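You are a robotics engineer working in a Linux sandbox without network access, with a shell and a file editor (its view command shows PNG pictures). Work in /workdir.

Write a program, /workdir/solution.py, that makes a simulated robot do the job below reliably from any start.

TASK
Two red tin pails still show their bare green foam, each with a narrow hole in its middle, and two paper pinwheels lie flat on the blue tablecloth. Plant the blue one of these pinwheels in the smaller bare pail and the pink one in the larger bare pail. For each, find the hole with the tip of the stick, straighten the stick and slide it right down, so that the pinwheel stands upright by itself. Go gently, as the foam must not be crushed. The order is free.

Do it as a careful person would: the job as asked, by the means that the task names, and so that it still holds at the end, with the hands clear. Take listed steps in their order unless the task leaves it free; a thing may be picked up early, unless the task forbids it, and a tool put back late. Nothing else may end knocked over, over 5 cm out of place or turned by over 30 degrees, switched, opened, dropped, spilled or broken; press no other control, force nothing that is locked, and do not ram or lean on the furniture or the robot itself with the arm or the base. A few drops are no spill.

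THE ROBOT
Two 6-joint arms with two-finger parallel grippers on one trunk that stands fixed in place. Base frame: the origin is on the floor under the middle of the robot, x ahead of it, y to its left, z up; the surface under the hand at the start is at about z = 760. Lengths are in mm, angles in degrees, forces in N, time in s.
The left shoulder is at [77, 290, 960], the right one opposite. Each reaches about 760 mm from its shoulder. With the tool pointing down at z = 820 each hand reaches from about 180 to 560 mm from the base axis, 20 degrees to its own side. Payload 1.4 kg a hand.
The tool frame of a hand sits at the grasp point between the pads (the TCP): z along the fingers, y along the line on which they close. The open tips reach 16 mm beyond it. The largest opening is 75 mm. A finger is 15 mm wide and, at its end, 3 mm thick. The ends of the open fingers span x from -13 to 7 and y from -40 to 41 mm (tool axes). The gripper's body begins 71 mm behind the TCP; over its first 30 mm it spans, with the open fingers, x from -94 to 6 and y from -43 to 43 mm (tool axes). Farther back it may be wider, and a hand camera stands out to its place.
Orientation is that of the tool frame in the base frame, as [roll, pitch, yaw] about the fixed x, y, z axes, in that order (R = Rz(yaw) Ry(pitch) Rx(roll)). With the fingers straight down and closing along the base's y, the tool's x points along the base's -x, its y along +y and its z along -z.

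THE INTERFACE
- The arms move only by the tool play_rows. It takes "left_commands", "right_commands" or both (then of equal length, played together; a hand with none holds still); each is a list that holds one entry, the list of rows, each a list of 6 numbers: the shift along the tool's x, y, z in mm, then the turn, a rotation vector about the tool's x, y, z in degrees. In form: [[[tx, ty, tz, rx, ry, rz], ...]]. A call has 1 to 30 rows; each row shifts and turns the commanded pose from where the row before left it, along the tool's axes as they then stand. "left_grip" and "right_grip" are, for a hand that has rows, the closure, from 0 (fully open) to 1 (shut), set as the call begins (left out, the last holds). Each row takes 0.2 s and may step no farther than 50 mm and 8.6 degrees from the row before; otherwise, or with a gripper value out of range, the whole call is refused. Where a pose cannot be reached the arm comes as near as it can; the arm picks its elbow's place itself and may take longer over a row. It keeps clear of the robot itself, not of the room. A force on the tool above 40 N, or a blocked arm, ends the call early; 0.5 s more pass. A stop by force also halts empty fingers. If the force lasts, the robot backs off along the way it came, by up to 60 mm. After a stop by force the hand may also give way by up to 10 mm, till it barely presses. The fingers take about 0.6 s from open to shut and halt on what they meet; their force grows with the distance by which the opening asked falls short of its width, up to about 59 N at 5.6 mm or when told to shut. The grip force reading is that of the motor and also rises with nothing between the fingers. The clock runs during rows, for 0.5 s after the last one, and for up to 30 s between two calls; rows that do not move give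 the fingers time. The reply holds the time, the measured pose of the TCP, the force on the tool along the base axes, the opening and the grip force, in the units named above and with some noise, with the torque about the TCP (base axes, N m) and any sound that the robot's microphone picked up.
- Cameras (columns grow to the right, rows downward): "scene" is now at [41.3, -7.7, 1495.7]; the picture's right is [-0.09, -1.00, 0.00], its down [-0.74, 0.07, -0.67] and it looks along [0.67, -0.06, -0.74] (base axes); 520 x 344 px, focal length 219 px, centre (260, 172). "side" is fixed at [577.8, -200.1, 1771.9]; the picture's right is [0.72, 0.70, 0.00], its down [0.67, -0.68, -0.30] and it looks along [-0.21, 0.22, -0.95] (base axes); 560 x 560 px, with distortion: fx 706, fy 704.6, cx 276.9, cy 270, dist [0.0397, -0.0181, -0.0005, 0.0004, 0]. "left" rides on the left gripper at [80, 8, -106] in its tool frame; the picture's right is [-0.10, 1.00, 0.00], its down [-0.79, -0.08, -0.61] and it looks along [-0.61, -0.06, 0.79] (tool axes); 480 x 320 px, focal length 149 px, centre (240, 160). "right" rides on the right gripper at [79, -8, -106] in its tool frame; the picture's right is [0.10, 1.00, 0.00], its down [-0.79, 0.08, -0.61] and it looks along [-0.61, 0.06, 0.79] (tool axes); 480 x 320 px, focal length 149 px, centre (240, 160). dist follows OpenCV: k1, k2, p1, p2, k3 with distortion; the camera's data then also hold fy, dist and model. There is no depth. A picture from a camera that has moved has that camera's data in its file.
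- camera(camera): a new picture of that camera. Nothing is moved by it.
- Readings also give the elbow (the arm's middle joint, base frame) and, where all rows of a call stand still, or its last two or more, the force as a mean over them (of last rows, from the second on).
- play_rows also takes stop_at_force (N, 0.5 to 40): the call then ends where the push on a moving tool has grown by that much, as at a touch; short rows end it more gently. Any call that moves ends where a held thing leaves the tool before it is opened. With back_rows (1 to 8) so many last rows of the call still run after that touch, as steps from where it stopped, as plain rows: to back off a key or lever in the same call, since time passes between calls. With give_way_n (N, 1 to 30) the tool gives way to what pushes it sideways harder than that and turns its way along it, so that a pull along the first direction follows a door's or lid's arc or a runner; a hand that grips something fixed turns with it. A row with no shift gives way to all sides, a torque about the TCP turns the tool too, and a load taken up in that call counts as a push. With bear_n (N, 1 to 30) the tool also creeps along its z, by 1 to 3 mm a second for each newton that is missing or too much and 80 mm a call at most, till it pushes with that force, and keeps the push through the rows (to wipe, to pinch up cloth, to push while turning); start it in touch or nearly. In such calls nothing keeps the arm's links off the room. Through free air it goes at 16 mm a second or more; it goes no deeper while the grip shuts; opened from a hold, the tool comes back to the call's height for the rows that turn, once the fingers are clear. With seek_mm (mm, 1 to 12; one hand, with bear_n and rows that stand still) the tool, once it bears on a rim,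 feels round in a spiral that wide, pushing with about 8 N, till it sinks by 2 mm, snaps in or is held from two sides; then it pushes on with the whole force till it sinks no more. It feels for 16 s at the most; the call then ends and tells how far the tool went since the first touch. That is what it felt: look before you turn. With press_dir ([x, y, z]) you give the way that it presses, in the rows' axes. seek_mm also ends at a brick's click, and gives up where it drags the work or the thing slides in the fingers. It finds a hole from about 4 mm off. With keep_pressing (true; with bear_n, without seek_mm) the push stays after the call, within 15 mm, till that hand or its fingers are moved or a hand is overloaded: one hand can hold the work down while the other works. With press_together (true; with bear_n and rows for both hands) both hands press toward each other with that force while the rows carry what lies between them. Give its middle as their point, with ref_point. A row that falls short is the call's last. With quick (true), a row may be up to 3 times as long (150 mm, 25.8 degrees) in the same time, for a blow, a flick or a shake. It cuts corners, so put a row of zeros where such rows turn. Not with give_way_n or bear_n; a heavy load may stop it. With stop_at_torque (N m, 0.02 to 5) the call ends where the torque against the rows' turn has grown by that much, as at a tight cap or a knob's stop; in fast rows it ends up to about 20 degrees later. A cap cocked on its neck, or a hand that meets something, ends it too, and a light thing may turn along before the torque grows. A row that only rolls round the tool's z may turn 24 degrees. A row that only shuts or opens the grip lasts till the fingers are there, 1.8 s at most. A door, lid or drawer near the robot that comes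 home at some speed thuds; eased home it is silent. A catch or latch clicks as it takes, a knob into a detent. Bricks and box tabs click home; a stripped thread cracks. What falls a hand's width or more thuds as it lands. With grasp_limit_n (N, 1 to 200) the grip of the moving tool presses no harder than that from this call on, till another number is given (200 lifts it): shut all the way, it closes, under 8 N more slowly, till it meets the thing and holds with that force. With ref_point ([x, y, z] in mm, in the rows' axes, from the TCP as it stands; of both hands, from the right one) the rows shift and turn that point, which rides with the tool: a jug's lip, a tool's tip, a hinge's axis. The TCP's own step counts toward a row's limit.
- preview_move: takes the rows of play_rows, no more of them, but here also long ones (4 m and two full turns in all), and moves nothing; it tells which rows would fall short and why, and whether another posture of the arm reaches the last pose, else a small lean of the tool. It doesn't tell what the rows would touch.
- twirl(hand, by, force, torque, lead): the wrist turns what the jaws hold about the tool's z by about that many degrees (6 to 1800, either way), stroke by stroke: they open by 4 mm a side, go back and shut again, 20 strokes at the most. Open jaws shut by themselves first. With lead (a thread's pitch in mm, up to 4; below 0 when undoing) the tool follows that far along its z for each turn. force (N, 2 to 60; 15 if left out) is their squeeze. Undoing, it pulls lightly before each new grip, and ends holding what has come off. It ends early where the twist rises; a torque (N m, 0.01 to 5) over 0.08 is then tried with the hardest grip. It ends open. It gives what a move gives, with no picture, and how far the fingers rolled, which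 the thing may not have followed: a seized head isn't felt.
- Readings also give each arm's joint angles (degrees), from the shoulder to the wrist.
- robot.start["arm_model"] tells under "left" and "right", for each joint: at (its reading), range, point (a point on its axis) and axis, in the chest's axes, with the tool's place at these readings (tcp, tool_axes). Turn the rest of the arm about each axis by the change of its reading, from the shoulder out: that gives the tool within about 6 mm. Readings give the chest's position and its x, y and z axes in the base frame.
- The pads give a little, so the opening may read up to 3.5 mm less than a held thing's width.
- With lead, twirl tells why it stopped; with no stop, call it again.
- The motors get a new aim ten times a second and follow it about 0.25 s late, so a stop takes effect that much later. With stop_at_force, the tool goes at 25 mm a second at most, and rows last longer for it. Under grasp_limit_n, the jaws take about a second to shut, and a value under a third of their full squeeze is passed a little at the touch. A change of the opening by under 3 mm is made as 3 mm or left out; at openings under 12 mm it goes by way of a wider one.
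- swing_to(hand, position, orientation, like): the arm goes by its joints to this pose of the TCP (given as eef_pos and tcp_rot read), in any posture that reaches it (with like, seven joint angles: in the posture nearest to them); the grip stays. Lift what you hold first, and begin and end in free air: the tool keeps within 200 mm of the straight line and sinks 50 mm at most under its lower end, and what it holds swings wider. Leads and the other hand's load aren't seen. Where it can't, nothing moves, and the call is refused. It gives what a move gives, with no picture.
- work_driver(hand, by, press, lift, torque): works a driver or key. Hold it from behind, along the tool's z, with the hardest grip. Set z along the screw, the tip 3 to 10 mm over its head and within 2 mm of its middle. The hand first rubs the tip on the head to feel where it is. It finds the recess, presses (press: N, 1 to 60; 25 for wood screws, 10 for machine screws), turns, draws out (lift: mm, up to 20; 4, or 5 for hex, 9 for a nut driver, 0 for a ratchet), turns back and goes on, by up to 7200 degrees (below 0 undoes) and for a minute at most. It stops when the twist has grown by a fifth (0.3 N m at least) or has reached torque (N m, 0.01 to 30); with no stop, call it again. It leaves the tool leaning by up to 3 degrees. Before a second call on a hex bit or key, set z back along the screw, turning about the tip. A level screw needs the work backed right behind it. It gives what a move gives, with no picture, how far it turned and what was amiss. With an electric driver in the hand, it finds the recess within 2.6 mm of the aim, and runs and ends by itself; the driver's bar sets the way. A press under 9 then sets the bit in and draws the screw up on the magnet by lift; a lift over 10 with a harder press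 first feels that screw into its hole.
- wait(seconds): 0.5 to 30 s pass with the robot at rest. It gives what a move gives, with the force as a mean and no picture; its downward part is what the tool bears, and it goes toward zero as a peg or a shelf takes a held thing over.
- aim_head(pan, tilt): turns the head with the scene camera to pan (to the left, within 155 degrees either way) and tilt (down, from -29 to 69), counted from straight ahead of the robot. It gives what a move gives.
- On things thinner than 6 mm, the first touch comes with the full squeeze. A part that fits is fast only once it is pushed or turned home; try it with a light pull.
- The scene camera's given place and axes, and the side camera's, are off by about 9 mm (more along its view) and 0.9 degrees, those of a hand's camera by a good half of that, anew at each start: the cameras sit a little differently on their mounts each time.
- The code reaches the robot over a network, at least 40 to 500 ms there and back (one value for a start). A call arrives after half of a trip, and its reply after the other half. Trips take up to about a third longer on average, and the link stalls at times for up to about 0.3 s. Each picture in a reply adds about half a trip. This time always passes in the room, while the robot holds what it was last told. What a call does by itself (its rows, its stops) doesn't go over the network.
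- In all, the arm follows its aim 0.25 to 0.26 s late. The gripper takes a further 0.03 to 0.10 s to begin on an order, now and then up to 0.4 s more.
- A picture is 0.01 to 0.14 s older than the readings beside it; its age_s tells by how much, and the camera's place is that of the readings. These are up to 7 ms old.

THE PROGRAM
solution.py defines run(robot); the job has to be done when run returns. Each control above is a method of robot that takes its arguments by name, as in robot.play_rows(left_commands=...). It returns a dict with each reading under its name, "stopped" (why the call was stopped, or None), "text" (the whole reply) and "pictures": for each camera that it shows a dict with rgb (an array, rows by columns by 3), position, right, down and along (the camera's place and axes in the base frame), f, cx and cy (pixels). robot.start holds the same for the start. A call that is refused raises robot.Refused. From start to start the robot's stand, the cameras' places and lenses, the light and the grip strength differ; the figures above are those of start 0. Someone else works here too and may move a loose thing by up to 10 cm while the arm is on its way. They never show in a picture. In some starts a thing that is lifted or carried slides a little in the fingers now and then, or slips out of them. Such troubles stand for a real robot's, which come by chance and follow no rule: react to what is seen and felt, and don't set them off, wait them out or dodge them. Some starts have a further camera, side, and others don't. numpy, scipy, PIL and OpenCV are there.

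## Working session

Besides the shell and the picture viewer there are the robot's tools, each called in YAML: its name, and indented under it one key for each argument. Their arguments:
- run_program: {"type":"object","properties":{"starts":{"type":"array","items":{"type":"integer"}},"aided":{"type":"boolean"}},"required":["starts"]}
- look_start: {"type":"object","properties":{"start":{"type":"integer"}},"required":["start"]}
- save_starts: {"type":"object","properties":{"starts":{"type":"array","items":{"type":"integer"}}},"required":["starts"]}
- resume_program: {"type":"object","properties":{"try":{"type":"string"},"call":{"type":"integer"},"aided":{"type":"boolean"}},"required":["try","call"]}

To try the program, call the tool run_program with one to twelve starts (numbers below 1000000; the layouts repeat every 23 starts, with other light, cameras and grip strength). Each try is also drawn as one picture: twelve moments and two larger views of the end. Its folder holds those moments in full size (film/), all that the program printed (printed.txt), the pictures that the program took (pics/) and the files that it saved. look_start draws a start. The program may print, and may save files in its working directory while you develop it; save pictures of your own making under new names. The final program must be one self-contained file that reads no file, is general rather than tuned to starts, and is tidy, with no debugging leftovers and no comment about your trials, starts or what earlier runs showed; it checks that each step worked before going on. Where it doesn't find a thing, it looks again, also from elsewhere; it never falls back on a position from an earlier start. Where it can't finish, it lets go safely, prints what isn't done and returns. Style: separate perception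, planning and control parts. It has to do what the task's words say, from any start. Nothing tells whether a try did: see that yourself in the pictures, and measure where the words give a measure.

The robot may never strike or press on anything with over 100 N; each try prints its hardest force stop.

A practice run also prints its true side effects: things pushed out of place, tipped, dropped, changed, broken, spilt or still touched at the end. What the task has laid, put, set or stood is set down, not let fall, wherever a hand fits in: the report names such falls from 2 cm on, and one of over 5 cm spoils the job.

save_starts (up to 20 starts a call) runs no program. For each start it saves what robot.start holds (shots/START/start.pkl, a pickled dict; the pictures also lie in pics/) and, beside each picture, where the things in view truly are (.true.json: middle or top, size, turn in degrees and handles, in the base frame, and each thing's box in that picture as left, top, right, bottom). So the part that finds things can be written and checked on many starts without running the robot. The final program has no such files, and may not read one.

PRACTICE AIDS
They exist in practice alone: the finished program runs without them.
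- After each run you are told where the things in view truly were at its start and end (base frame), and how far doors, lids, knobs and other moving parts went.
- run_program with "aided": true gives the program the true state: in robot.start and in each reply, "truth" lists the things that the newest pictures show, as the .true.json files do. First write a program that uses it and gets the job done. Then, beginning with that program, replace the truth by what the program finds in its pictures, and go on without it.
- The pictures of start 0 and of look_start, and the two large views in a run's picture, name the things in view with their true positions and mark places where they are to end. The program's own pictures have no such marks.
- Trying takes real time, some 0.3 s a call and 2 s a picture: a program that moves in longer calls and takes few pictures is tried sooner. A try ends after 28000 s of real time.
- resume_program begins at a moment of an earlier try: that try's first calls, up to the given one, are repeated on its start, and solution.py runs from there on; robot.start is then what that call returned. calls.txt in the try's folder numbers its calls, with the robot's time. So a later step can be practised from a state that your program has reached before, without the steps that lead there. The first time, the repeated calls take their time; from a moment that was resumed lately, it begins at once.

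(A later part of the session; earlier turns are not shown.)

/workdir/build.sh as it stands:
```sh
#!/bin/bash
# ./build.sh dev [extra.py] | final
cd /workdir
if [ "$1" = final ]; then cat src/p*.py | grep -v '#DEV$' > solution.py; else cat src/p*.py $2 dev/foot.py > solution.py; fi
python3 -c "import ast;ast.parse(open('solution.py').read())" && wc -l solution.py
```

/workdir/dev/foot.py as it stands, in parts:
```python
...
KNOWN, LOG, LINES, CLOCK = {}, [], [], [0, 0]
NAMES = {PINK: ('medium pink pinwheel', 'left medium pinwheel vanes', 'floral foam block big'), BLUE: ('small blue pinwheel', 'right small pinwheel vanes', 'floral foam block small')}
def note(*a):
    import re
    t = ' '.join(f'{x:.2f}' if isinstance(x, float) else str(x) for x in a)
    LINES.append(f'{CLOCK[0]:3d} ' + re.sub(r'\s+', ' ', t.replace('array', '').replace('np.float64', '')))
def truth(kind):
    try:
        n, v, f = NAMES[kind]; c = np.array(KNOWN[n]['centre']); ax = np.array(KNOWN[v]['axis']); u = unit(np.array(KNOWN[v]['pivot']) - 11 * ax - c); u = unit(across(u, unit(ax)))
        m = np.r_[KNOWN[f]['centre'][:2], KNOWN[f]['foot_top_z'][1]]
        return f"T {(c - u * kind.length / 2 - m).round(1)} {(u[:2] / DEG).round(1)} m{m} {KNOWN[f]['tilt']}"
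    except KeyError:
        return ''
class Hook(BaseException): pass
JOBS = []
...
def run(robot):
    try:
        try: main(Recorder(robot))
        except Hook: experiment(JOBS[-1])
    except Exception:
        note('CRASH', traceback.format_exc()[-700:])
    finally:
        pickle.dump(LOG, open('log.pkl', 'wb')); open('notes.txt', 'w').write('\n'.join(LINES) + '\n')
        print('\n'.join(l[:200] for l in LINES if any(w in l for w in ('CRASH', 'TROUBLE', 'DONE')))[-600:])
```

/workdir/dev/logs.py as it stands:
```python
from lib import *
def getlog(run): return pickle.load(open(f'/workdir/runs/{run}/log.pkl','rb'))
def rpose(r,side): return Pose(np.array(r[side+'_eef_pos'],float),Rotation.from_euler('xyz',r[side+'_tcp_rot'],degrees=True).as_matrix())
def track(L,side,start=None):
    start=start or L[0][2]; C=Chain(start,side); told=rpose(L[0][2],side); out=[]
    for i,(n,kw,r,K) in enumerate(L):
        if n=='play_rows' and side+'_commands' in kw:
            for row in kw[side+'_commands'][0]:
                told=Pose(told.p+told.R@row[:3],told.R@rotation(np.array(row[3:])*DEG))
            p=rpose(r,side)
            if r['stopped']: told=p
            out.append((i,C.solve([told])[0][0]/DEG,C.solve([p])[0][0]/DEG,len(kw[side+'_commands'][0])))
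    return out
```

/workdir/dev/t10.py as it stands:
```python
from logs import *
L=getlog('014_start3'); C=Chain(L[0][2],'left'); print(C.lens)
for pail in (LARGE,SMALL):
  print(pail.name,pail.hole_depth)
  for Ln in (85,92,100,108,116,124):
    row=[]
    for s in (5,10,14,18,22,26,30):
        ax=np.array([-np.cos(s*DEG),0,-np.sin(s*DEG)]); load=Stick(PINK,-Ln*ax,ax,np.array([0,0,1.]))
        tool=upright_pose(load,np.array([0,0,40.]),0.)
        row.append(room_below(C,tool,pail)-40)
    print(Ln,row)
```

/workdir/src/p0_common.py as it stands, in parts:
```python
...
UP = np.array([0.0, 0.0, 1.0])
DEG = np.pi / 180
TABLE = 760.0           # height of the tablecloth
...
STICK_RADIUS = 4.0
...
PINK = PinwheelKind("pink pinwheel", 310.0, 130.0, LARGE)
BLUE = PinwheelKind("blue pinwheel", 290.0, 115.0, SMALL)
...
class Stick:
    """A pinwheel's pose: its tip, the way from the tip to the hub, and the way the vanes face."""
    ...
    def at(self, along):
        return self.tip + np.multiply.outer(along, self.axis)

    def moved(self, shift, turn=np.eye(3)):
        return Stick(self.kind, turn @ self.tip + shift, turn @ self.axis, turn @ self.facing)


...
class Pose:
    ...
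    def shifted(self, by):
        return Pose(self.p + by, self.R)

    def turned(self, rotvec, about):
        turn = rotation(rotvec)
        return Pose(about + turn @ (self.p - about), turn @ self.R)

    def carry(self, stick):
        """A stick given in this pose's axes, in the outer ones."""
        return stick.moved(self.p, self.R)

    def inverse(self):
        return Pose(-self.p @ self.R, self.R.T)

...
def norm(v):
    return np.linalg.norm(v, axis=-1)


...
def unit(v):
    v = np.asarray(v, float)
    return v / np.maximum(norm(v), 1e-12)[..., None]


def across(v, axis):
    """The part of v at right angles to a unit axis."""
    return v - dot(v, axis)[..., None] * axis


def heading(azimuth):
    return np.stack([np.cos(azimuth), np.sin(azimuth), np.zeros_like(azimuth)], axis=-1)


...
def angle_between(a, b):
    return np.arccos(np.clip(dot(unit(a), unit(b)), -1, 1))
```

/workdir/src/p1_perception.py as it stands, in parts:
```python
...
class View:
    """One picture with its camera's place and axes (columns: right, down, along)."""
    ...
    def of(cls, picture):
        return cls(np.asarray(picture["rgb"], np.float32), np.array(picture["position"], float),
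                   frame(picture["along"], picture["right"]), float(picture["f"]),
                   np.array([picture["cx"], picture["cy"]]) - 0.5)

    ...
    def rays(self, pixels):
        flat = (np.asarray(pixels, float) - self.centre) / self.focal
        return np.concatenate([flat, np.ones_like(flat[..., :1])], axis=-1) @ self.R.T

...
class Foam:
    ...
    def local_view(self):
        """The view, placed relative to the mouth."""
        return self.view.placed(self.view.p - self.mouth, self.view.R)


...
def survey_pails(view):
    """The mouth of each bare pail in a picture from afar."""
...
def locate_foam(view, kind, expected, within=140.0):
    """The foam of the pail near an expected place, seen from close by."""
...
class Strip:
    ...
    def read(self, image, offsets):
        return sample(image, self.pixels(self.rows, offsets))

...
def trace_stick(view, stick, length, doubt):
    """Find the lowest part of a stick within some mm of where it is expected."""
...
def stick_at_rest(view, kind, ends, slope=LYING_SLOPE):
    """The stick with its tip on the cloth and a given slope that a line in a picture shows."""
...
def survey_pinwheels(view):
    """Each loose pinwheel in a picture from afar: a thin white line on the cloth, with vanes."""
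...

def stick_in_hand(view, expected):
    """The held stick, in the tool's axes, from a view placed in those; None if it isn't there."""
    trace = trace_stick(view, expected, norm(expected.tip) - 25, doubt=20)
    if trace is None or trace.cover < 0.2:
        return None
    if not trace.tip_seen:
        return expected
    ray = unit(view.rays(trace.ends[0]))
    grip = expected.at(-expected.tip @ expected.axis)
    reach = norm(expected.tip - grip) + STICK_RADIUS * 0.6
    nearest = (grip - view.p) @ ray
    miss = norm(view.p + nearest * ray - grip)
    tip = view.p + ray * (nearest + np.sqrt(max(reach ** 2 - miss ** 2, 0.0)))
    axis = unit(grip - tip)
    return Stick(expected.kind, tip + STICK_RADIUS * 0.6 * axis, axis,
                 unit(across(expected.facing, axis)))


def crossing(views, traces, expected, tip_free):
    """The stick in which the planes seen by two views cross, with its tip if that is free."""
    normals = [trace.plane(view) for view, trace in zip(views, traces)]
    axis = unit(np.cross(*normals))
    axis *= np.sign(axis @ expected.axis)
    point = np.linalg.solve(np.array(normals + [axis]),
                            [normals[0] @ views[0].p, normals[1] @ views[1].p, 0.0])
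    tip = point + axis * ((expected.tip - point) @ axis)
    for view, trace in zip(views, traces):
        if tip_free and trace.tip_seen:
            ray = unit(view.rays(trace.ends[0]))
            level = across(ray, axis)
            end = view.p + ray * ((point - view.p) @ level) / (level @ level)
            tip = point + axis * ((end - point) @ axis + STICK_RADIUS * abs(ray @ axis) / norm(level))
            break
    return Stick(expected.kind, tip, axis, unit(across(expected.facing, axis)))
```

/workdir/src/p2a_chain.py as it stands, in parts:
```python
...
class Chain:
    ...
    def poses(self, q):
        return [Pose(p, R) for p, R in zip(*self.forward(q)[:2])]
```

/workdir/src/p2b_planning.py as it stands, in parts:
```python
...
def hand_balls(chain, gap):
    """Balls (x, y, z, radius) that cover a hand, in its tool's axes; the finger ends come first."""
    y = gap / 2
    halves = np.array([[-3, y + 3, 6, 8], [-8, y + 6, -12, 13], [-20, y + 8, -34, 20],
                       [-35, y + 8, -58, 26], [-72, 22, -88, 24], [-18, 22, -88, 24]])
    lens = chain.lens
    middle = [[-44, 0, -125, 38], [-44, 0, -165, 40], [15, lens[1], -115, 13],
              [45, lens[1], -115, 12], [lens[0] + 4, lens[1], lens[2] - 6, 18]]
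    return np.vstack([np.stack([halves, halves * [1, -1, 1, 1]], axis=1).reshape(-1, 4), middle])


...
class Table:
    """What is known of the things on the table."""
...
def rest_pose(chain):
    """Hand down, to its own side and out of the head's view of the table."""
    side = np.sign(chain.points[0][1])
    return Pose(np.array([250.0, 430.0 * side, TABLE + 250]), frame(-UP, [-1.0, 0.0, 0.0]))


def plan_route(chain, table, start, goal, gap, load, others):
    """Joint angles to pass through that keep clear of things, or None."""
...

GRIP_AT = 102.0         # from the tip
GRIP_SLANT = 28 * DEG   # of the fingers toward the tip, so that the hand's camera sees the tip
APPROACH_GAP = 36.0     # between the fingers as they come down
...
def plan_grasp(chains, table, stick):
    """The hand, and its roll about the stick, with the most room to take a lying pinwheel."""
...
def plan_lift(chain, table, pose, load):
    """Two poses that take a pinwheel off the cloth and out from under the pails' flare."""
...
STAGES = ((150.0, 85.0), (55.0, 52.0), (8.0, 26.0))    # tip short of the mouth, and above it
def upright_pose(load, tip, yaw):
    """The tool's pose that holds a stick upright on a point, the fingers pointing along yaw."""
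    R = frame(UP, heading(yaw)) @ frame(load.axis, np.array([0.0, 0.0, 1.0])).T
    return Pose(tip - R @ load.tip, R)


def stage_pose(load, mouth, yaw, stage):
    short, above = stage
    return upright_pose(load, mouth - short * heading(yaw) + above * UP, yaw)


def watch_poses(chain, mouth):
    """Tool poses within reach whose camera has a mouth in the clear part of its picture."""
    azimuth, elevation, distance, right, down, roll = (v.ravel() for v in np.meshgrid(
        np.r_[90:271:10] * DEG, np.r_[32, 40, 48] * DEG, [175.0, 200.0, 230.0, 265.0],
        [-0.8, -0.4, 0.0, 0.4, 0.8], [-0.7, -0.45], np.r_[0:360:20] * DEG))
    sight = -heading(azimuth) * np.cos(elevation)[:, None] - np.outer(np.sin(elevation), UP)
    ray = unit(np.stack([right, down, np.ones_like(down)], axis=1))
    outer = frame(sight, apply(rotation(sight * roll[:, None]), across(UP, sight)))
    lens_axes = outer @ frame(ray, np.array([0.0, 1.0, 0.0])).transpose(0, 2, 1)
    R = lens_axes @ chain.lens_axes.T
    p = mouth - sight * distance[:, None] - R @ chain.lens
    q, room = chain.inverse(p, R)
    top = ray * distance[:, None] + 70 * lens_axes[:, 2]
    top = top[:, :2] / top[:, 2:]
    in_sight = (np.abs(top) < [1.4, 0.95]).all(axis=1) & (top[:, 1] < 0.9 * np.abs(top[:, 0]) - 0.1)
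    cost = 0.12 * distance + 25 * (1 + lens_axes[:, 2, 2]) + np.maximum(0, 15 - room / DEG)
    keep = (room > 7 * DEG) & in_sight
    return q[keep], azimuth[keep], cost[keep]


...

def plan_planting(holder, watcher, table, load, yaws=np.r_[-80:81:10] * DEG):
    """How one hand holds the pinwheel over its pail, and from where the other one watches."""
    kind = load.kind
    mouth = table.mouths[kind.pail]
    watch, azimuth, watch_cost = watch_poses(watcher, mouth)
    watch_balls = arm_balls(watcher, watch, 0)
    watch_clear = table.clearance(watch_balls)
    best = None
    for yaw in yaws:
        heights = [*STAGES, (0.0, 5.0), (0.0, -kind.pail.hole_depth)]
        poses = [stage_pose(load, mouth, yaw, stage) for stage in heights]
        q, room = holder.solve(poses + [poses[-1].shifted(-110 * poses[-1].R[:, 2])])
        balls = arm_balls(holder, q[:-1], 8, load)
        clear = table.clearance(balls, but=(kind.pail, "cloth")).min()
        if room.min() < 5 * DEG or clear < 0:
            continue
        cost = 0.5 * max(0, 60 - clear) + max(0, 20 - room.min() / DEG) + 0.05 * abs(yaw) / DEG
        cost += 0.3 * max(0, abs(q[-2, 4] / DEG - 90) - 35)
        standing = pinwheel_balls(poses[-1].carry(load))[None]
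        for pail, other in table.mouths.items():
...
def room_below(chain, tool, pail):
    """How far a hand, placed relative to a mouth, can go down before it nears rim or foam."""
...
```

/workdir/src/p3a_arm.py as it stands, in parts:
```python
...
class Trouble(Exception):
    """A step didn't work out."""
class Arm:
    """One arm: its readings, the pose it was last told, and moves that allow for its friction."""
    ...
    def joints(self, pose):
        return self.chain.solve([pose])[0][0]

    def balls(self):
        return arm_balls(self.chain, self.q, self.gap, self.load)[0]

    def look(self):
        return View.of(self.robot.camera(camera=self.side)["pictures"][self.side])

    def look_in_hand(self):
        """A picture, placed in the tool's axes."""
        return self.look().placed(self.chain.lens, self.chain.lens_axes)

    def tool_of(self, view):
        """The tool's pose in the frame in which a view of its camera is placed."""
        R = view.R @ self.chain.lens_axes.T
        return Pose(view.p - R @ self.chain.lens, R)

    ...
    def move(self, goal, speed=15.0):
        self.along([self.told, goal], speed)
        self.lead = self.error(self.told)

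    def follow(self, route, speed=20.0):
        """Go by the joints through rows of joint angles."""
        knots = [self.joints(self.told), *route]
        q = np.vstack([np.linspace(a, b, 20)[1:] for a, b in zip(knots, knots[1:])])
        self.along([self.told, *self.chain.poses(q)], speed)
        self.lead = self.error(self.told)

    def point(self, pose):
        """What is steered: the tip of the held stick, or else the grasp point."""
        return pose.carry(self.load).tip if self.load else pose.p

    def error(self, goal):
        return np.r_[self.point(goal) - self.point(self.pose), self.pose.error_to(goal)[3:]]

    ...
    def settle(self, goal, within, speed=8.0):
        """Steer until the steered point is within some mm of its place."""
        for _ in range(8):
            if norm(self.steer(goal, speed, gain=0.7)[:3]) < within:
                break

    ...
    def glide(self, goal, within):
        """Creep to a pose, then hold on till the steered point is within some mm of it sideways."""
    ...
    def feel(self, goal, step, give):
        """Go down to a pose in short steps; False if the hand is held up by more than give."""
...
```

View /workdir/dev/m.png

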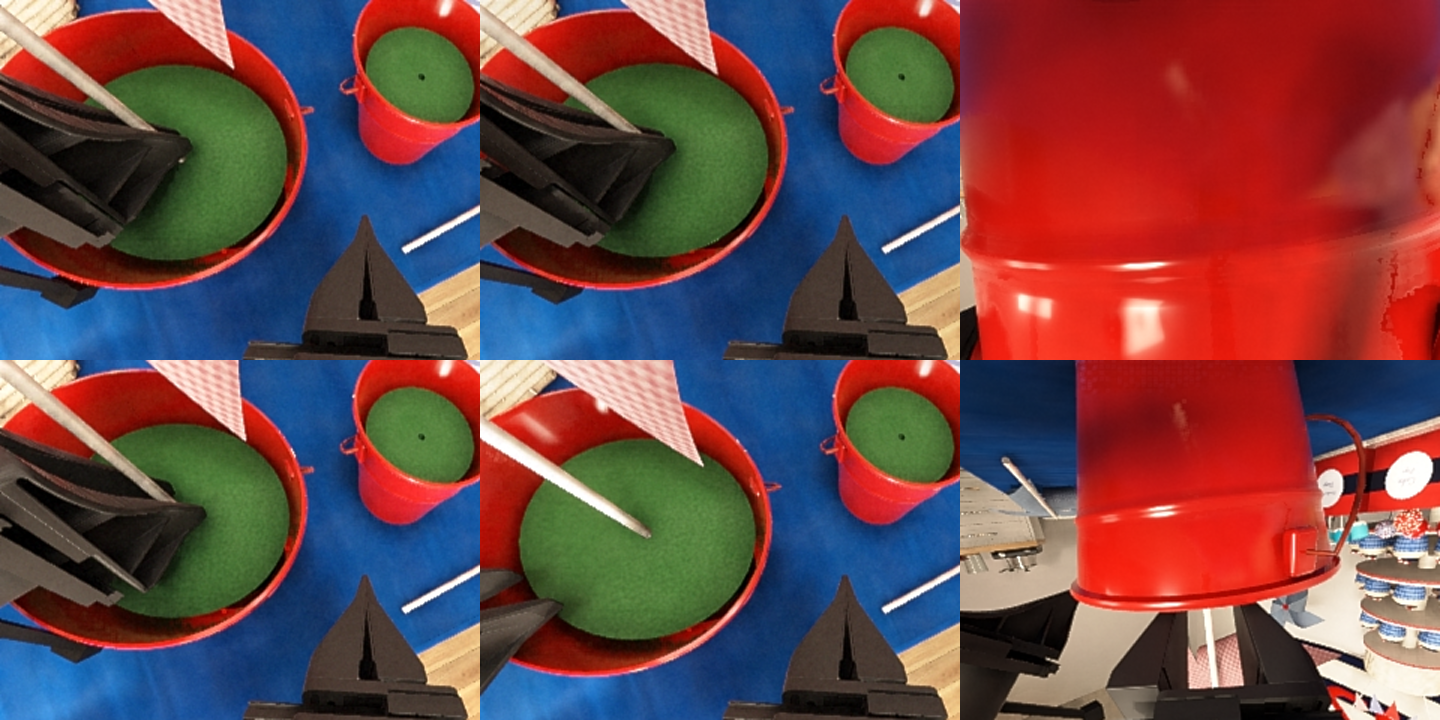

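```bash
cd /workdir && python3 - <<'E'
import re
p='src/p1_perception.py'; s=open(p).read()
a=s.index('def stick_in_hand'); b=s.index('def crossing')
s=s[:a]+'''def stick_in_hand(view, expected, turn_doubt):
    """The held stick, in the tool's axes, from a view placed in those; None if it isn't seen.

    One view can't tell sliding from turning between the fingers; the doubt says which is likelier.
    """
    trace = trace_stick(view, expected, norm(expected.tip) - 25, doubt=20)
    if trace is None or trace.cover < 0.2:
        return None
    if not trace.tip_seen:
        return expected
    grip = expected.at(-expected.tip @ expected.axis)
    ends = view.p + np.outer(np.arange(90, 240, 0.5), unit(view.rays(trace.ends[0])))
    axes = unit(grip - ends)
    tips = ends + 0.6 * STICK_RADIUS * axes
    slid = norm(grip - tips) - norm(grip - expected.tip)
    best = np.argmin(np.hypot(slid / 5, angle_between(axes, expected.axis) / turn_doubt))
    return Stick(expected.kind, tips[best], axes[best], unit(across(expected.facing, axes[best])))


'''+s[b:]
open(p,'w').write(s)

p='src/p2b_planning.py'; s=open(p).read()
s=s.replace('''    halves = np.array([[-3, y + 3, 6, 8], [-8, y + 6, -12, 13], [-20, y + 8, -34, 20],
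                       [-35, y + 8, -58, 26], [-72, 22, -88, 24], [-18, 22, -88, 24]])''','''    halves = np.array([[0, y + 2, 9, 9], [-8, y + 6, -12, 13], [-20, y + 8, -34, 20],
                       [-35, y + 8, -58, 26], [-72, 22, -88, 24], [-18, 22, -88, 24]])''')
s=s.replace('''[15, lens[1], -115, 13],
              [45, lens[1], -115, 12]''','''[5, lens[1], -120, 13],
              [45, lens[1], -120, 12]''')
s=s.replace('GRIP_AT = 102.0 ','GRIP_AT = 110.0 ').replace('GRIP_SLANT = 28','GRIP_SLANT = 29')
s=s.replace('yaws=np.r_[-80:81:10] * DEG','yaws=np.r_[-70:71:10] * DEG')
s=s.replace('''poses + [poses[-1].shifted(-110 * poses[-1].R[:, 2])])''','''poses + [clear_of_stick(poses[-1])])''')
s=s.replace('''def watch_poses(''','''def clear_of_stick(pose):
    """Where an opened hand goes from an upright stick: back, and up over the pail's rim."""
    return pose.shifted(85 * UP - 65 * unit(across(pose.R[:, 2], UP)))


def watch_poses(''')
open(p,'w').write(s)
E
cat > src/p3b_job.py <<'E'
class Job:
    def __init__(self, robot):
        self.robot = robot
        self.arms = {side: Arm(robot, side) for side in ("left", "right")}
        self.table = Table()

    def other(self, arm):
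        return self.arms["left" if arm.side == "right" else "right"]

    def holder(self):
        return next((arm for arm in self.arms.values() if arm.load), None)

    def to_do(self):
        return [kind for kind in (PINK, BLUE) if kind not in self.table.planted]

    # ------------------------------------------------------------------------ getting about

    def travel(self, arm, q):
        route = plan_route(arm.chain, self.table, arm.q, q, arm.gap, arm.load,
                           [self.other(arm).balls()])
        if route is None:
            raise Trouble(f"the {arm.side} arm has no clear way")
        arm.follow(route)

    def park(self, arm):
        pose = rest_pose(arm.chain)
        if norm(arm.told.p - pose.p) > 20:
            self.travel(arm, arm.joints(pose))

    def survey(self, kinds):
        """Find the pails and the loose pinwheels with the head."""
        mouths, lying = {}, {}
        for pan, tilt in ((0, 55), (20, 62), (-20, 62), (0, 42), (45, 55), (-45, 55)):
            self.robot.aim_head(pan=pan, tilt=tilt)
            view = View.of(self.robot.camera(camera="scene")["pictures"]["scene"])
            mouths = {**survey_pails(view), **mouths}
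            lying = {**survey_pinwheels(view), **lying}
            if all(kind in lying and kind.pail in mouths for kind in kinds):
                break
        self.table.mouths.update(mouths)
        self.table.lying = {kind: lying[kind] for kind in kinds if kind in lying}
        if mouths and np.isinf(self.table.display):
            self.table.display = max(mouth[0] for mouth in mouths.values()) + 120
        note('survey', {k.name: m for k, m in mouths.items()}, {k.name: (s.tip, s.axis) for k, s in lying.items()})  #DEV

    # ------------------------------------------------------------------------ picking up

    def find_stick(self, arm, expected, doubt):
        view = arm.look()
        trace = trace_stick(view, expected, 130, doubt)
        if trace is None or not trace.tip_seen or trace.cover < 0.4:
            raise Trouble(f"the {expected.kind.name} isn't where it was")
        seen = stick_at_rest(view, expected.kind, trace.ends)
        note('stick', seen.tip - expected.tip, trace.cover)  #DEV
        if norm(seen.at(GRIP_AT) - expected.at(GRIP_AT)) > doubt:
            raise Trouble(f"the {expected.kind.name} has moved")
        return seen

    def pick(self, kind):
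        lying = self.table.lying[kind]
        grasp = plan_grasp({side: arm.chain for side, arm in self.arms.items()}, self.table, lying)
        if grasp is None:
            raise Trouble(f"there is no room to take the {kind.name}")
        arm = self.arms[grasp.side]
        note('grasp', grasp)  #DEV
        arm.grip(APPROACH_GAP)
        self.travel(arm, arm.joints(grasp.pose(lying, 170).shifted(-35 * lying.axis)))
        stick = lying
        for back, doubt in ((75, 50), (35, 25), (16, 15)):
            stick = self.find_stick(arm, stick, doubt)
            arm.settle(grasp.pose(stick, back), within=2.5)
        if not arm.feel(grasp.pose(stick, -7), step=3.5, give=3):
            arm.settle(arm.pose.shifted(3.5 * UP), within=1.2, speed=3)
        arm.grip(0)
        note('shut', arm.gap, arm.pose.inverse().carry(stick).at(GRIP_AT))  #DEV
        load = stick_in_hand(arm.look_in_hand(), grasp.pose(stick).inverse().carry(stick), 2 * DEG)
        if load is None or not 3 < arm.gap < 10:
            arm.grip(APPROACH_GAP)
            raise Trouble(f"the fingers missed the {kind.name}")
        arm.load = load
        note('LOAD', held(arm))  #DEV
        del self.table.lying[kind]
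        planned = grasp.pose(lying)
        for pose in plan_lift(arm.chain, self.table, planned, arm.load):
            arm.move(Pose(pose.p - planned.p + stick.at(GRIP_AT), arm.told.R), speed=8)
            self.check_load(arm)
        return arm

    def check_load(self, arm):
        if arm.gap < 3:
            raise Trouble(f"the {arm.load.kind.name} has left the fingers")
        load = stick_in_hand(arm.look_in_hand(), arm.load, 12 * DEG)
        if load is None: note('TROUBLE load not seen')  #DEV
        arm.load = load or arm.load
        note('LOAD', held(arm))  #DEV

    # ------------------------------------------------------------------------ planting

    def find_foam(self, arm, pail):
        foam = locate_foam(arm.look(), pail, self.table.mouths[pail])
        if foam is None:
            raise Trouble(f"the {arm.side} hand doesn't see the {pail.name}")
        return foam

    def sight(self, holder, watched=True, tip_free=True, doubt=12):
        """The held stick relative to the mouth of its hole."""
        pail = holder.load.kind.pail
        foam = self.find_foam(holder, pail)
        own = foam.local_view()
        tool = holder.tool_of(own)
        stick = tool.carry(holder.load)
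        if watched:
            other = self.find_foam(self.other(holder), pail)
            views = [own, other.local_view()]
            shown = stick if tip_free else stick.moved(-stick.tip[2] * stick.axis)
            length = min(80, (tool.p - shown.tip) @ stick.axis - 15)
            traces = [trace_stick(view, shown, length, doubt) for view in views]
            if None in traces:
                raise Trouble("the stick is out of sight")
            guess = stick  #DEV
            stick = crossing(views, traces, stick, tip_free)
            holder.load = tool.inverse().carry(stick)
            note('two', stick.tip - guess.tip, foam.hole_seen, other.hole_seen, [round(t.cover, 2) for t in traces], [t.tip_seen for t in traces], other.mouth, held(holder))  #DEV
        note('sight', stick.tip, stick.axis[:2] / DEG, truth(stick.kind))  #DEV
        return stick

    def aim(self, holder, stick, tip):
        """The pose that stands the stick upright with its tip at a place relative to the mouth."""
        pivot = holder.point(holder.pose)
        return holder.pose.turned(np.cross(stick.axis, UP), pivot).shifted(tip - stick.tip)

    def bring(self, holder):
        kind, watcher, table = holder.load.kind, self.other(holder), self.table
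        plan = plan_planting(holder.chain, watcher.chain, table, holder.load)
        if plan is None:
            raise Trouble(f"there is no room at the {kind.pail.name}")
        self.travel(holder, holder.joints(stage_pose(holder.load, table.mouths[kind.pail], plan.yaw, STAGES[0])))
        self.check_load(holder)
        foam = self.find_foam(holder, kind.pail)
        note('foam', foam.mouth - table.mouths[kind.pail], plan.yaw / DEG, plan.watch / DEG, holder.q / DEG)  #DEV
        table.mouths[kind.pail][:2] = foam.mouth[:2]
        plan = plan_planting(holder.chain, watcher.chain, table, holder.load, [plan.yaw])
        if plan is None:
            raise Trouble(f"there is no room at the {kind.pail.name}")
        watcher.grip(0)
        self.travel(watcher, plan.watch)
        for watched, (short, above) in enumerate(STAGES[1:]):
            stick = self.sight(holder, watched, doubt=30)
            holder.settle(self.aim(holder, stick, above * UP - short * heading(plan.yaw)), 4)

    def find_hole(self, holder):
        """Put the tip into the mouth; tells how deep it is in."""
        stick = self.sight(holder)
        for attempt in range(8):
            for above in (14, 7, 4, 4, 4)[min(attempt, 1):]:
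                holder.glide(self.aim(holder, stick, above * UP), within=0.4 + 0.05 * above)
                stick = self.sight(holder)
                if norm(stick.tip[:2]) > 30:
                    raise Trouble(f"the {stick.kind.pail.name} has moved")
                if above == 4 and norm(stick.tip[:2]) < 1.0 and stick.axis[2] > np.cos(1.5 * DEG):
                    break
            mouth = self.aim(holder, stick, np.zeros(3))
            holder.feel(mouth.shifted(-9 * UP), step=1.5, give=4)
            depth = holder.error(mouth)[2]
            note('ENTER', attempt, holder.error(mouth)[:3], holder.force, truth(stick.kind))  #DEV
            if depth > 4:
                return depth
            holder.settle(mouth.shifted(12 * UP), within=3, speed=4)
            stick = self.sight(holder)
        raise Trouble("the tip doesn't find the hole")

    def slide_down(self, holder, depth):
        kind = holder.load.kind
        mouth = holder.point(holder.pose) + depth * UP
        tool = upright_pose(holder.load, np.zeros(3), 0.0)
        reach = min(kind.pail.hole_depth, room_below(holder.chain, tool, kind.pail))
        holder.feel(holder.pose.shifted((depth - reach) * UP), step=4, give=5)
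        depth = mouth[2] - holder.point(holder.pose)[2]
        self.other(holder).look(); note('SLIDE', reach, depth, holder.force, truth(kind))  #DEV
        if depth < kind.pail.hole_depth - 17:
            raise Trouble(f"the {kind.name} doesn't go right down")

    def release(self, holder):
        stick = holder.pose.carry(holder.load)
        holder.grip(26)
        holder.load = None
        holder.move(clear_of_stick(holder.told), speed=8)
        self.table.planted[stick.kind] = Stick(stick.kind, stick.tip, UP, unit(across(stick.facing, UP)))
        holder.look(); self.other(holder).look(); note('DONE', stick.kind.name, truth(stick.kind))  #DEV

    def back_off(self):
        for arm in self.arms.values():
            if arm.load and arm.gap < 3:
                arm.load = None
            rise = TABLE + 260 - arm.told.p[2]
            if rise > 20:
                way = UP if arm.load or arm.told.R[2, 2] > -0.7 else -arm.told.R[:, 2]
                arm.move(arm.told.shifted(min(rise, 130) * way), speed=8)

    def work(self):
        for _ in range(7):
            try:
                holder = self.holder()
                for arm in self.arms.values():
                    if arm is not holder:
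                        self.park(arm)
                if not self.to_do():
                    return
                self.survey([kind for kind in self.to_do() if not (holder and holder.load.kind is kind)])
                if not holder:
                    if not self.table.lying:
                        raise Trouble("no pinwheel is in sight")
                    holder = self.pick(next(iter(self.table.lying)))
                self.bring(holder)
                self.slide_down(holder, self.find_hole(holder))
                self.release(holder)
            except Trouble as trouble:
                note('TROUBLE', trouble)  #DEV
                self.back_off()


def run(robot):
    Job(robot).work()
E
python3 - <<'E'
p='/workdir/dev/foot.py'; s=open(p).read()
s=s.replace('class Hook','''def held(arm):
    l = arm.load; out = f"L {-l.tip @ l.axis:.1f} s {np.arcsin(-l.axis[2]) / DEG:.1f} g {l.at(-l.tip @ l.axis).round(1)} gap {arm.gap}"
    try:
        n, v, f = NAMES[l.kind]; c = np.array(KNOWN[n]['centre']); ax = np.array(KNOWN[v]['axis']); u = unit(np.array(KNOWN[v]['pivot']) - 11 * ax - c); u = unit(across(u, unit(ax)))
        t = arm.pose.inverse().carry(Stick(l.kind, c - u * l.kind.length / 2, u, ax))
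        out += f" | TL {-t.tip @ t.axis:.1f} s {np.arcsin(-t.axis[2]) / DEG:.1f} g {t.at(-t.tip @ t.axis).round(1)}"
    except KeyError: pass
    return out
class Hook''')
s=s.replace("l[:200] for l in LINES","l[:110] for l in LINES")
open(p,'w').write(s)
E
./build.sh dev; cd dev; python3 t10.py | sed 's/np.float64//g'
```

```text
1354 solution.py
[  79.6     6.96 -107.35]
larger pail 87.0
85 [(-35.0), (-16.0), (67.0), (71.0), (70.0), (70.0), (69.0)]
92 [(-28.0), (-9.0), (74.0), (78.0), (77.0), (77.0), (76.0)]
100 [(-20.0), (-1.0), (82.0), (86.0), (85.0), (85.0), (84.0)]
108 [(-12.0), (7.0), (90.0), (94.0), (93.0), (93.0), (92.0)]
116 [(-4.0), (15.0), (98.0), (102.0), (101.0), (101.0), (100.0)]
124 [(4.0), (23.0), (106.0), (110.0), (109.0), (109.0), (108.0)]
smaller pail 70.0
85 [(54.0), (61.0), (66.0), (71.0), (70.0), (70.0), (69.0)]
92 [(61.0), (68.0), (73.0), (78.0), (77.0), (77.0), (76.0)]
100 [(69.0), (76.0), (81.0), (86.0), (85.0), (85.0), (84.0)]
108 [(77.0), (84.0), (89.0), (94.0), (93.0), (93.0), (92.0)]
116 [(85.0), (92.0), (97.0), (102.0), (101.0), (101.0), (100.0)]
124 [(93.0), (100.0), (105.0), (110.0), (109.0), (109.0), (108.0)]
```

run_program:
  starts: [0,1,2,3]
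  aided: true

```text
start 0: the program ran to its end; ended at 716 s after 453 calls; force stops 0; side effects: pinwheel f is still touched; picture: runs/016_start0/film.png
truly, at the start (base frame, mm): small blue pinwheel middle [382.0, -240.0, 793.0], turned 5.0 degrees; small right foam hole top [550.0, -175.0, 785.0], turned -90.0 degrees; medium pink pinwheel middle [435.0, 251.0, 797.0], turned -172.0 degrees; floral foam block middle [530.0, 90.0, 818.0], turned -88.0 degrees; medium tin pail middle [530.0, 90.0, 831.0], turned -90.0 degrees; right small pinwheel vanes middle [393.0, -372.0, 790.0], turned to 7.3 degrees (shut 0.0, open 360.0); floral foam block middle [550.0, -175.0, 810.0], turned -90.0 degrees; small tin pail middle [550.0, -175.0, 823.0], turned -90.0 degrees; left medium pail handle middle [578.0, 90.0, 828.0], turned to -0.0 degrees (shut 0.0, open 276.0); left medium pinwheel vanes middle [415.0, 392.0, 793.0], turned to 9.2 degrees (shut 0.0, open 360.0); right small pail handle middle [591.0, -175.0, 827.0], turned to -0.0 degrees (shut 0.0, open 266.0)
truly, at the end (base frame, mm): small blue pinwheel middle [584.0, -91.0, 1060.0], turned 145.0 degrees; medium pink pinwheel middle [528.0, 90.0, 940.0], turned 49.0 degrees; right small pinwheel vanes middle [634.0, -8.0, 1151.0], turned to -29.1 degrees (shut 0.0, open 360.0); left medium pinwheel vanes middle [549.0, 72.0, 1080.0], turned to 71.9 degrees (shut 0.0, open 360.0); right small pail handle middle [591.0, -175.0, 827.0], turned to -0.0 degrees (shut 0.0, open 266.0); floral foam block middle [545.0, -177.0, 810.0], turned -90.0 degrees; small tin pail middle [550.0, -175.0, 823.0], turned -90.0 degrees; floral foam block middle [529.0, 90.0, 818.0], turned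 -88.0 degrees; medium tin pail middle [530.0, 90.0, 831.0], turned -90.0 degrees; left medium pail handle middle [578.0, 90.0, 828.0], turned to -0.0 degrees (shut 0.0, open 276.0); marshmallow pop middle [923.0, -78.0, 872.0], turned -89.0 degrees; marshmallow pop middle [923.0, -53.0, 868.0], turned -89.0 degrees; marshmallow pop middle [923.0, -31.0, 874.0], turned -90.0 degrees; marshmallow pop middle [923.0, -8.0, 873.0], turned -90.0 degrees; marshmallow pop middle [923.0, 16.0, 868.0], turned -91.0 degrees; marshmallow pop middle [952.0, -66.0, 874.0], turned -91.0 degrees
truly, parts that move: right small pinwheel vanes turns from 0 (shut) to 360 (open) degrees: 7.3 at the start, -29.1 to 8.5 on the way, -29.1 at the end; left medium pail handle turns from 0 (shut) to 276 (open) degrees: -0 at the start, -0 to -0 on the way, -0 at the end; left medium pinwheel vanes turns from 0 (shut) to 360 (open) degrees: 9.2 at the start, 7.5 to 72.2 on the way, 71.9 at the end; right small pail handle turns from 0 (shut) to 266 (open) degrees: -0 at the start, -0 to -0 on the way, -0 at the end
  7 TROUBLE the pink pinwheel isn't where it was
271 TROUBLE the tip doesn't find the hole
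354 DONE pink pinwheel T [ 0.6 -0.2 -87. ] [ 0.5 -0.3] m[529. 90. 872.] 0
393 TROUBLE the stick is out of sight
409 TROUBLE the stick is out of sight
425 TROUBLE the stick is out of sight
451 TROUBLE the stick is out of sight

start 1: the program ran to its end; ended at 460 s after 312 calls; force stops 0; side effects: pinwheel c is still touched; picture: runs/016_start1/film.png
truly, at the start (base frame, mm): small blue pinwheel middle [482.0, -240.0, 793.0], turned 5.0 degrees; medium pink pinwheel middle [535.0, 251.0, 797.0], turned -172.0 degrees; medium left foam hole top [630.0, 90.0, 785.0], turned -88.0 degrees; right small pinwheel vanes middle [493.0, -372.0, 790.0], turned to 7.3 degrees (shut 0.0, open 360.0); floral foam block middle [630.0, 90.0, 818.0], turned -88.0 degrees; medium tin pail middle [630.0, 90.0, 831.0], turned -90.0 degrees; left medium pinwheel vanes middle [515.0, 392.0, 793.0], turned to 9.2 degrees (shut 0.0, open 360.0); left medium pail handle middle [678.0, 90.0, 828.0], turned to -0.0 degrees (shut 0.0, open 276.0)
truly, at the end (base frame, mm): small blue pinwheel middle [482.0, -240.0, 793.0], turned 5.0 degrees; medium pink pinwheel middle [604.0, 137.0, 1083.0], turned 41.0 degrees; left medium pinwheel vanes middle [627.0, 114.0, 1222.0], turned to 11.4 degrees (shut 0.0, open 360.0); floral foam block middle [624.0, 91.0, 818.0], turned -91.0 degrees; medium tin pail middle [630.0, 90.0, 831.0], turned -90.0 degrees; left medium pail handle middle [678.0, 90.0, 828.0], turned to -0.0 degrees (shut 0.0, open 276.0); floral foam block middle [650.0, -175.0, 810.0], turned -90.0 degrees; small tin pail middle [650.0, -175.0, 823.0], turned -90.0 degrees; right small pail handle middle [691.0, -175.0, 827.0], turned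 to -0.0 degrees (shut 0.0, open 266.0); striped menu card middle [794.0, 356.0, 802.0], turned -55.0 degrees; wrapped sailboat biscuit middle [886.0, 353.0, 831.0], turned -54.0 degrees; wrapped lifebuoy biscuit middle [887.0, 353.0, 813.0], turned -53.0 degrees; wrapped lifebuoy biscuit middle [953.0, 256.0, 831.0], turned -54.0 degrees; wrapped whale biscuit middle [819.0, 451.0, 831.0], turned -53.0 degrees; wrapped whale biscuit middle [955.0, 257.0, 813.0], turned -56.0 degrees; right small pinwheel vanes middle [493.0, -372.0, 790.0], turned to 7.3 degrees (shut 0.0, open 360.0)
truly, parts that move: right small pinwheel vanes turns from 0 (shut) to 360 (open) degrees: 7.3 at the start, 7.3 to 7.3 on the way, 7.3 at the end; left medium pinwheel vanes turns from 0 (shut) to 360 (open) degrees: 9.2 at the start, 9.2 to 12.2 on the way, 11.4 at the end; left medium pail handle turns from 0 (shut) to 276 (open) degrees: -0 at the start, -0 to -0 on the way, -0 at the end; right small pail handle turns from 0 (shut) to 266 (open) degrees: -0 at the start, -0 to -0 on the way, -0 at the end
213 TROUBLE the pink pinwheel doesn't go right down
230 TROUBLE the stick is out of sight
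246 TROUBLE the stick is out of sight
262 TROUBLE the stick is out of sight
278 TROUBLE the stick is out of sight
294 TROUBLE the stick is out of sight
311 TROUBLE the stick is out of sight

start 2: the program ran to its end; ended at 968 s after 983 calls; force stops 0; side effects: none; picture: runs/016_start2/film.png
truly, at the start (base frame, mm): small blue pinwheel middle [432.0, -240.0, 793.0], turned 5.0 degrees; medium pink pinwheel middle [485.0, 251.0, 797.0], turned -172.0 degrees; right small pinwheel vanes middle [443.0, -372.0, 790.0], turned to 7.3 degrees (shut 0.0, open 360.0); floral foam block middle [580.0, 90.0, 818.0], turned -88.0 degrees; medium tin pail middle [580.0, 90.0, 831.0], turned -90.0 degrees; left medium pinwheel vanes middle [465.0, 392.0, 793.0], turned to 9.2 degrees (shut 0.0, open 360.0); left medium pail handle middle [628.0, 90.0, 828.0], turned to -0.0 degrees (shut 0.0, open 276.0); side plate middle [480.0, -740.0, 770.0], turned -90.0 degrees
truly, at the end (base frame, mm): small blue pinwheel middle [598.0, -174.0, 930.0], turned 127.0 degrees; medium pink pinwheel middle [577.0, 88.0, 940.0], turned 42.0 degrees
truly, parts that move: right small pinwheel vanes turns from 0 (shut) to 360 (open) degrees: 7.3 at the start, 7.3 to 11.2 on the way, 11.2 at the end; left medium pinwheel vanes turns from 0 (shut) to 360 (open) degrees: 9.2 at the start, 8.6 to 10.6 on the way, 8.7 at the end; left medium pail handle turns from 0 (shut) to 276 (open) degrees: -0 at the start, -0 to -0 on the way, -0 at the end; right small pail handle turns from 0 (shut) to 266 (open) degrees: -0 at the start, -0 to -0 on the way, -0 at the end
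252 TROUBLE the tip doesn't find the hole
530 TROUBLE the tip doesn't find the hole
715 DONE pink pinwheel T [ -1. 0.2 -87. ] [ 0.4 -0.4] m[577. 89. 872.] 0
979 DONE blue pinwheel T [ -0.9 -0.2 -70. ] [0.4 0.5] m[ 598. -175. 855.] 0

start 3: the program ran to its end; ended at 704 s after 648 calls; force stops 0; side effects: none; picture: runs/016_start3/film.png
truly, at the start (base frame, mm): small blue pinwheel middle [382.0, -240.0, 793.0], turned 5.0 degrees; medium pink pinwheel middle [435.0, 251.0, 797.0], turned -172.0 degrees; floral foam block middle [530.0, 90.0, 818.0], turned -88.0 degrees; medium tin pail middle [530.0, 90.0, 831.0], turned -90.0 degrees; floral foam block middle [550.0, -175.0, 810.0], turned -90.0 degrees; small tin pail middle [550.0, -175.0, 823.0], turned -90.0 degrees; right small pinwheel vanes middle [393.0, -372.0, 790.0], turned to 7.3 degrees (shut 0.0, open 360.0); left medium pail handle middle [578.0, 90.0, 828.0], turned to -0.0 degrees (shut 0.0, open 276.0); right small pail handle middle [591.0, -175.0, 827.0], turned to -0.0 degrees (shut 0.0, open 266.0); left medium pinwheel vanes middle [415.0, 392.0, 793.0], turned to 9.2 degrees (shut 0.0, open 360.0)
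truly, at the end (base frame, mm): small blue pinwheel middle [546.0, -174.0, 930.0], turned 159.0 degrees; medium pink pinwheel middle [532.0, 89.0, 940.0], turned 52.0 degrees; right small pinwheel vanes middle [555.0, -148.0, 1059.0], turned to 4.0 degrees (shut 0.0, open 360.0); floral foam block middle [546.0, -175.0, 810.0], turned -91.0 degrees; side plate middle [430.0, 740.0, 770.0], turned -90.0 degrees; small tin pail middle [550.0, -175.0, 823.0], turned -90.0 degrees; side plate middle [430.0, -740.0, 770.0], turned -90.0 degrees
truly, parts that move: right small pinwheel vanes turns from 0 (shut) to 360 (open) degrees: 7.3 at the start, 3.7 to 7.3 on the way, 4 at the end; left medium pail handle turns from 0 (shut) to 276 (open) degrees: -0 at the start, -0 to -0 on the way, -0 at the end; right small pail handle turns from 0 (shut) to 266 (open) degrees: -0 at the start, -0 to -0 on the way, -0 at the end; left medium pinwheel vanes turns from 0 (shut) to 360 (open) degrees: 9.2 at the start, 6.9 to 9.2 on the way, 6.9 at the end
110 DONE pink pinwheel T [ -0.6 -0.6 -87. ] [ 0.6 -0.2] m[531. 90. 872.] 0
400 TROUBLE the tip doesn't find the hole
645 DONE blue pinwheel T [ -0.4 -0.4 -70. ] [0.2 0.5] m[ 546. -175. 855.] 0
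```

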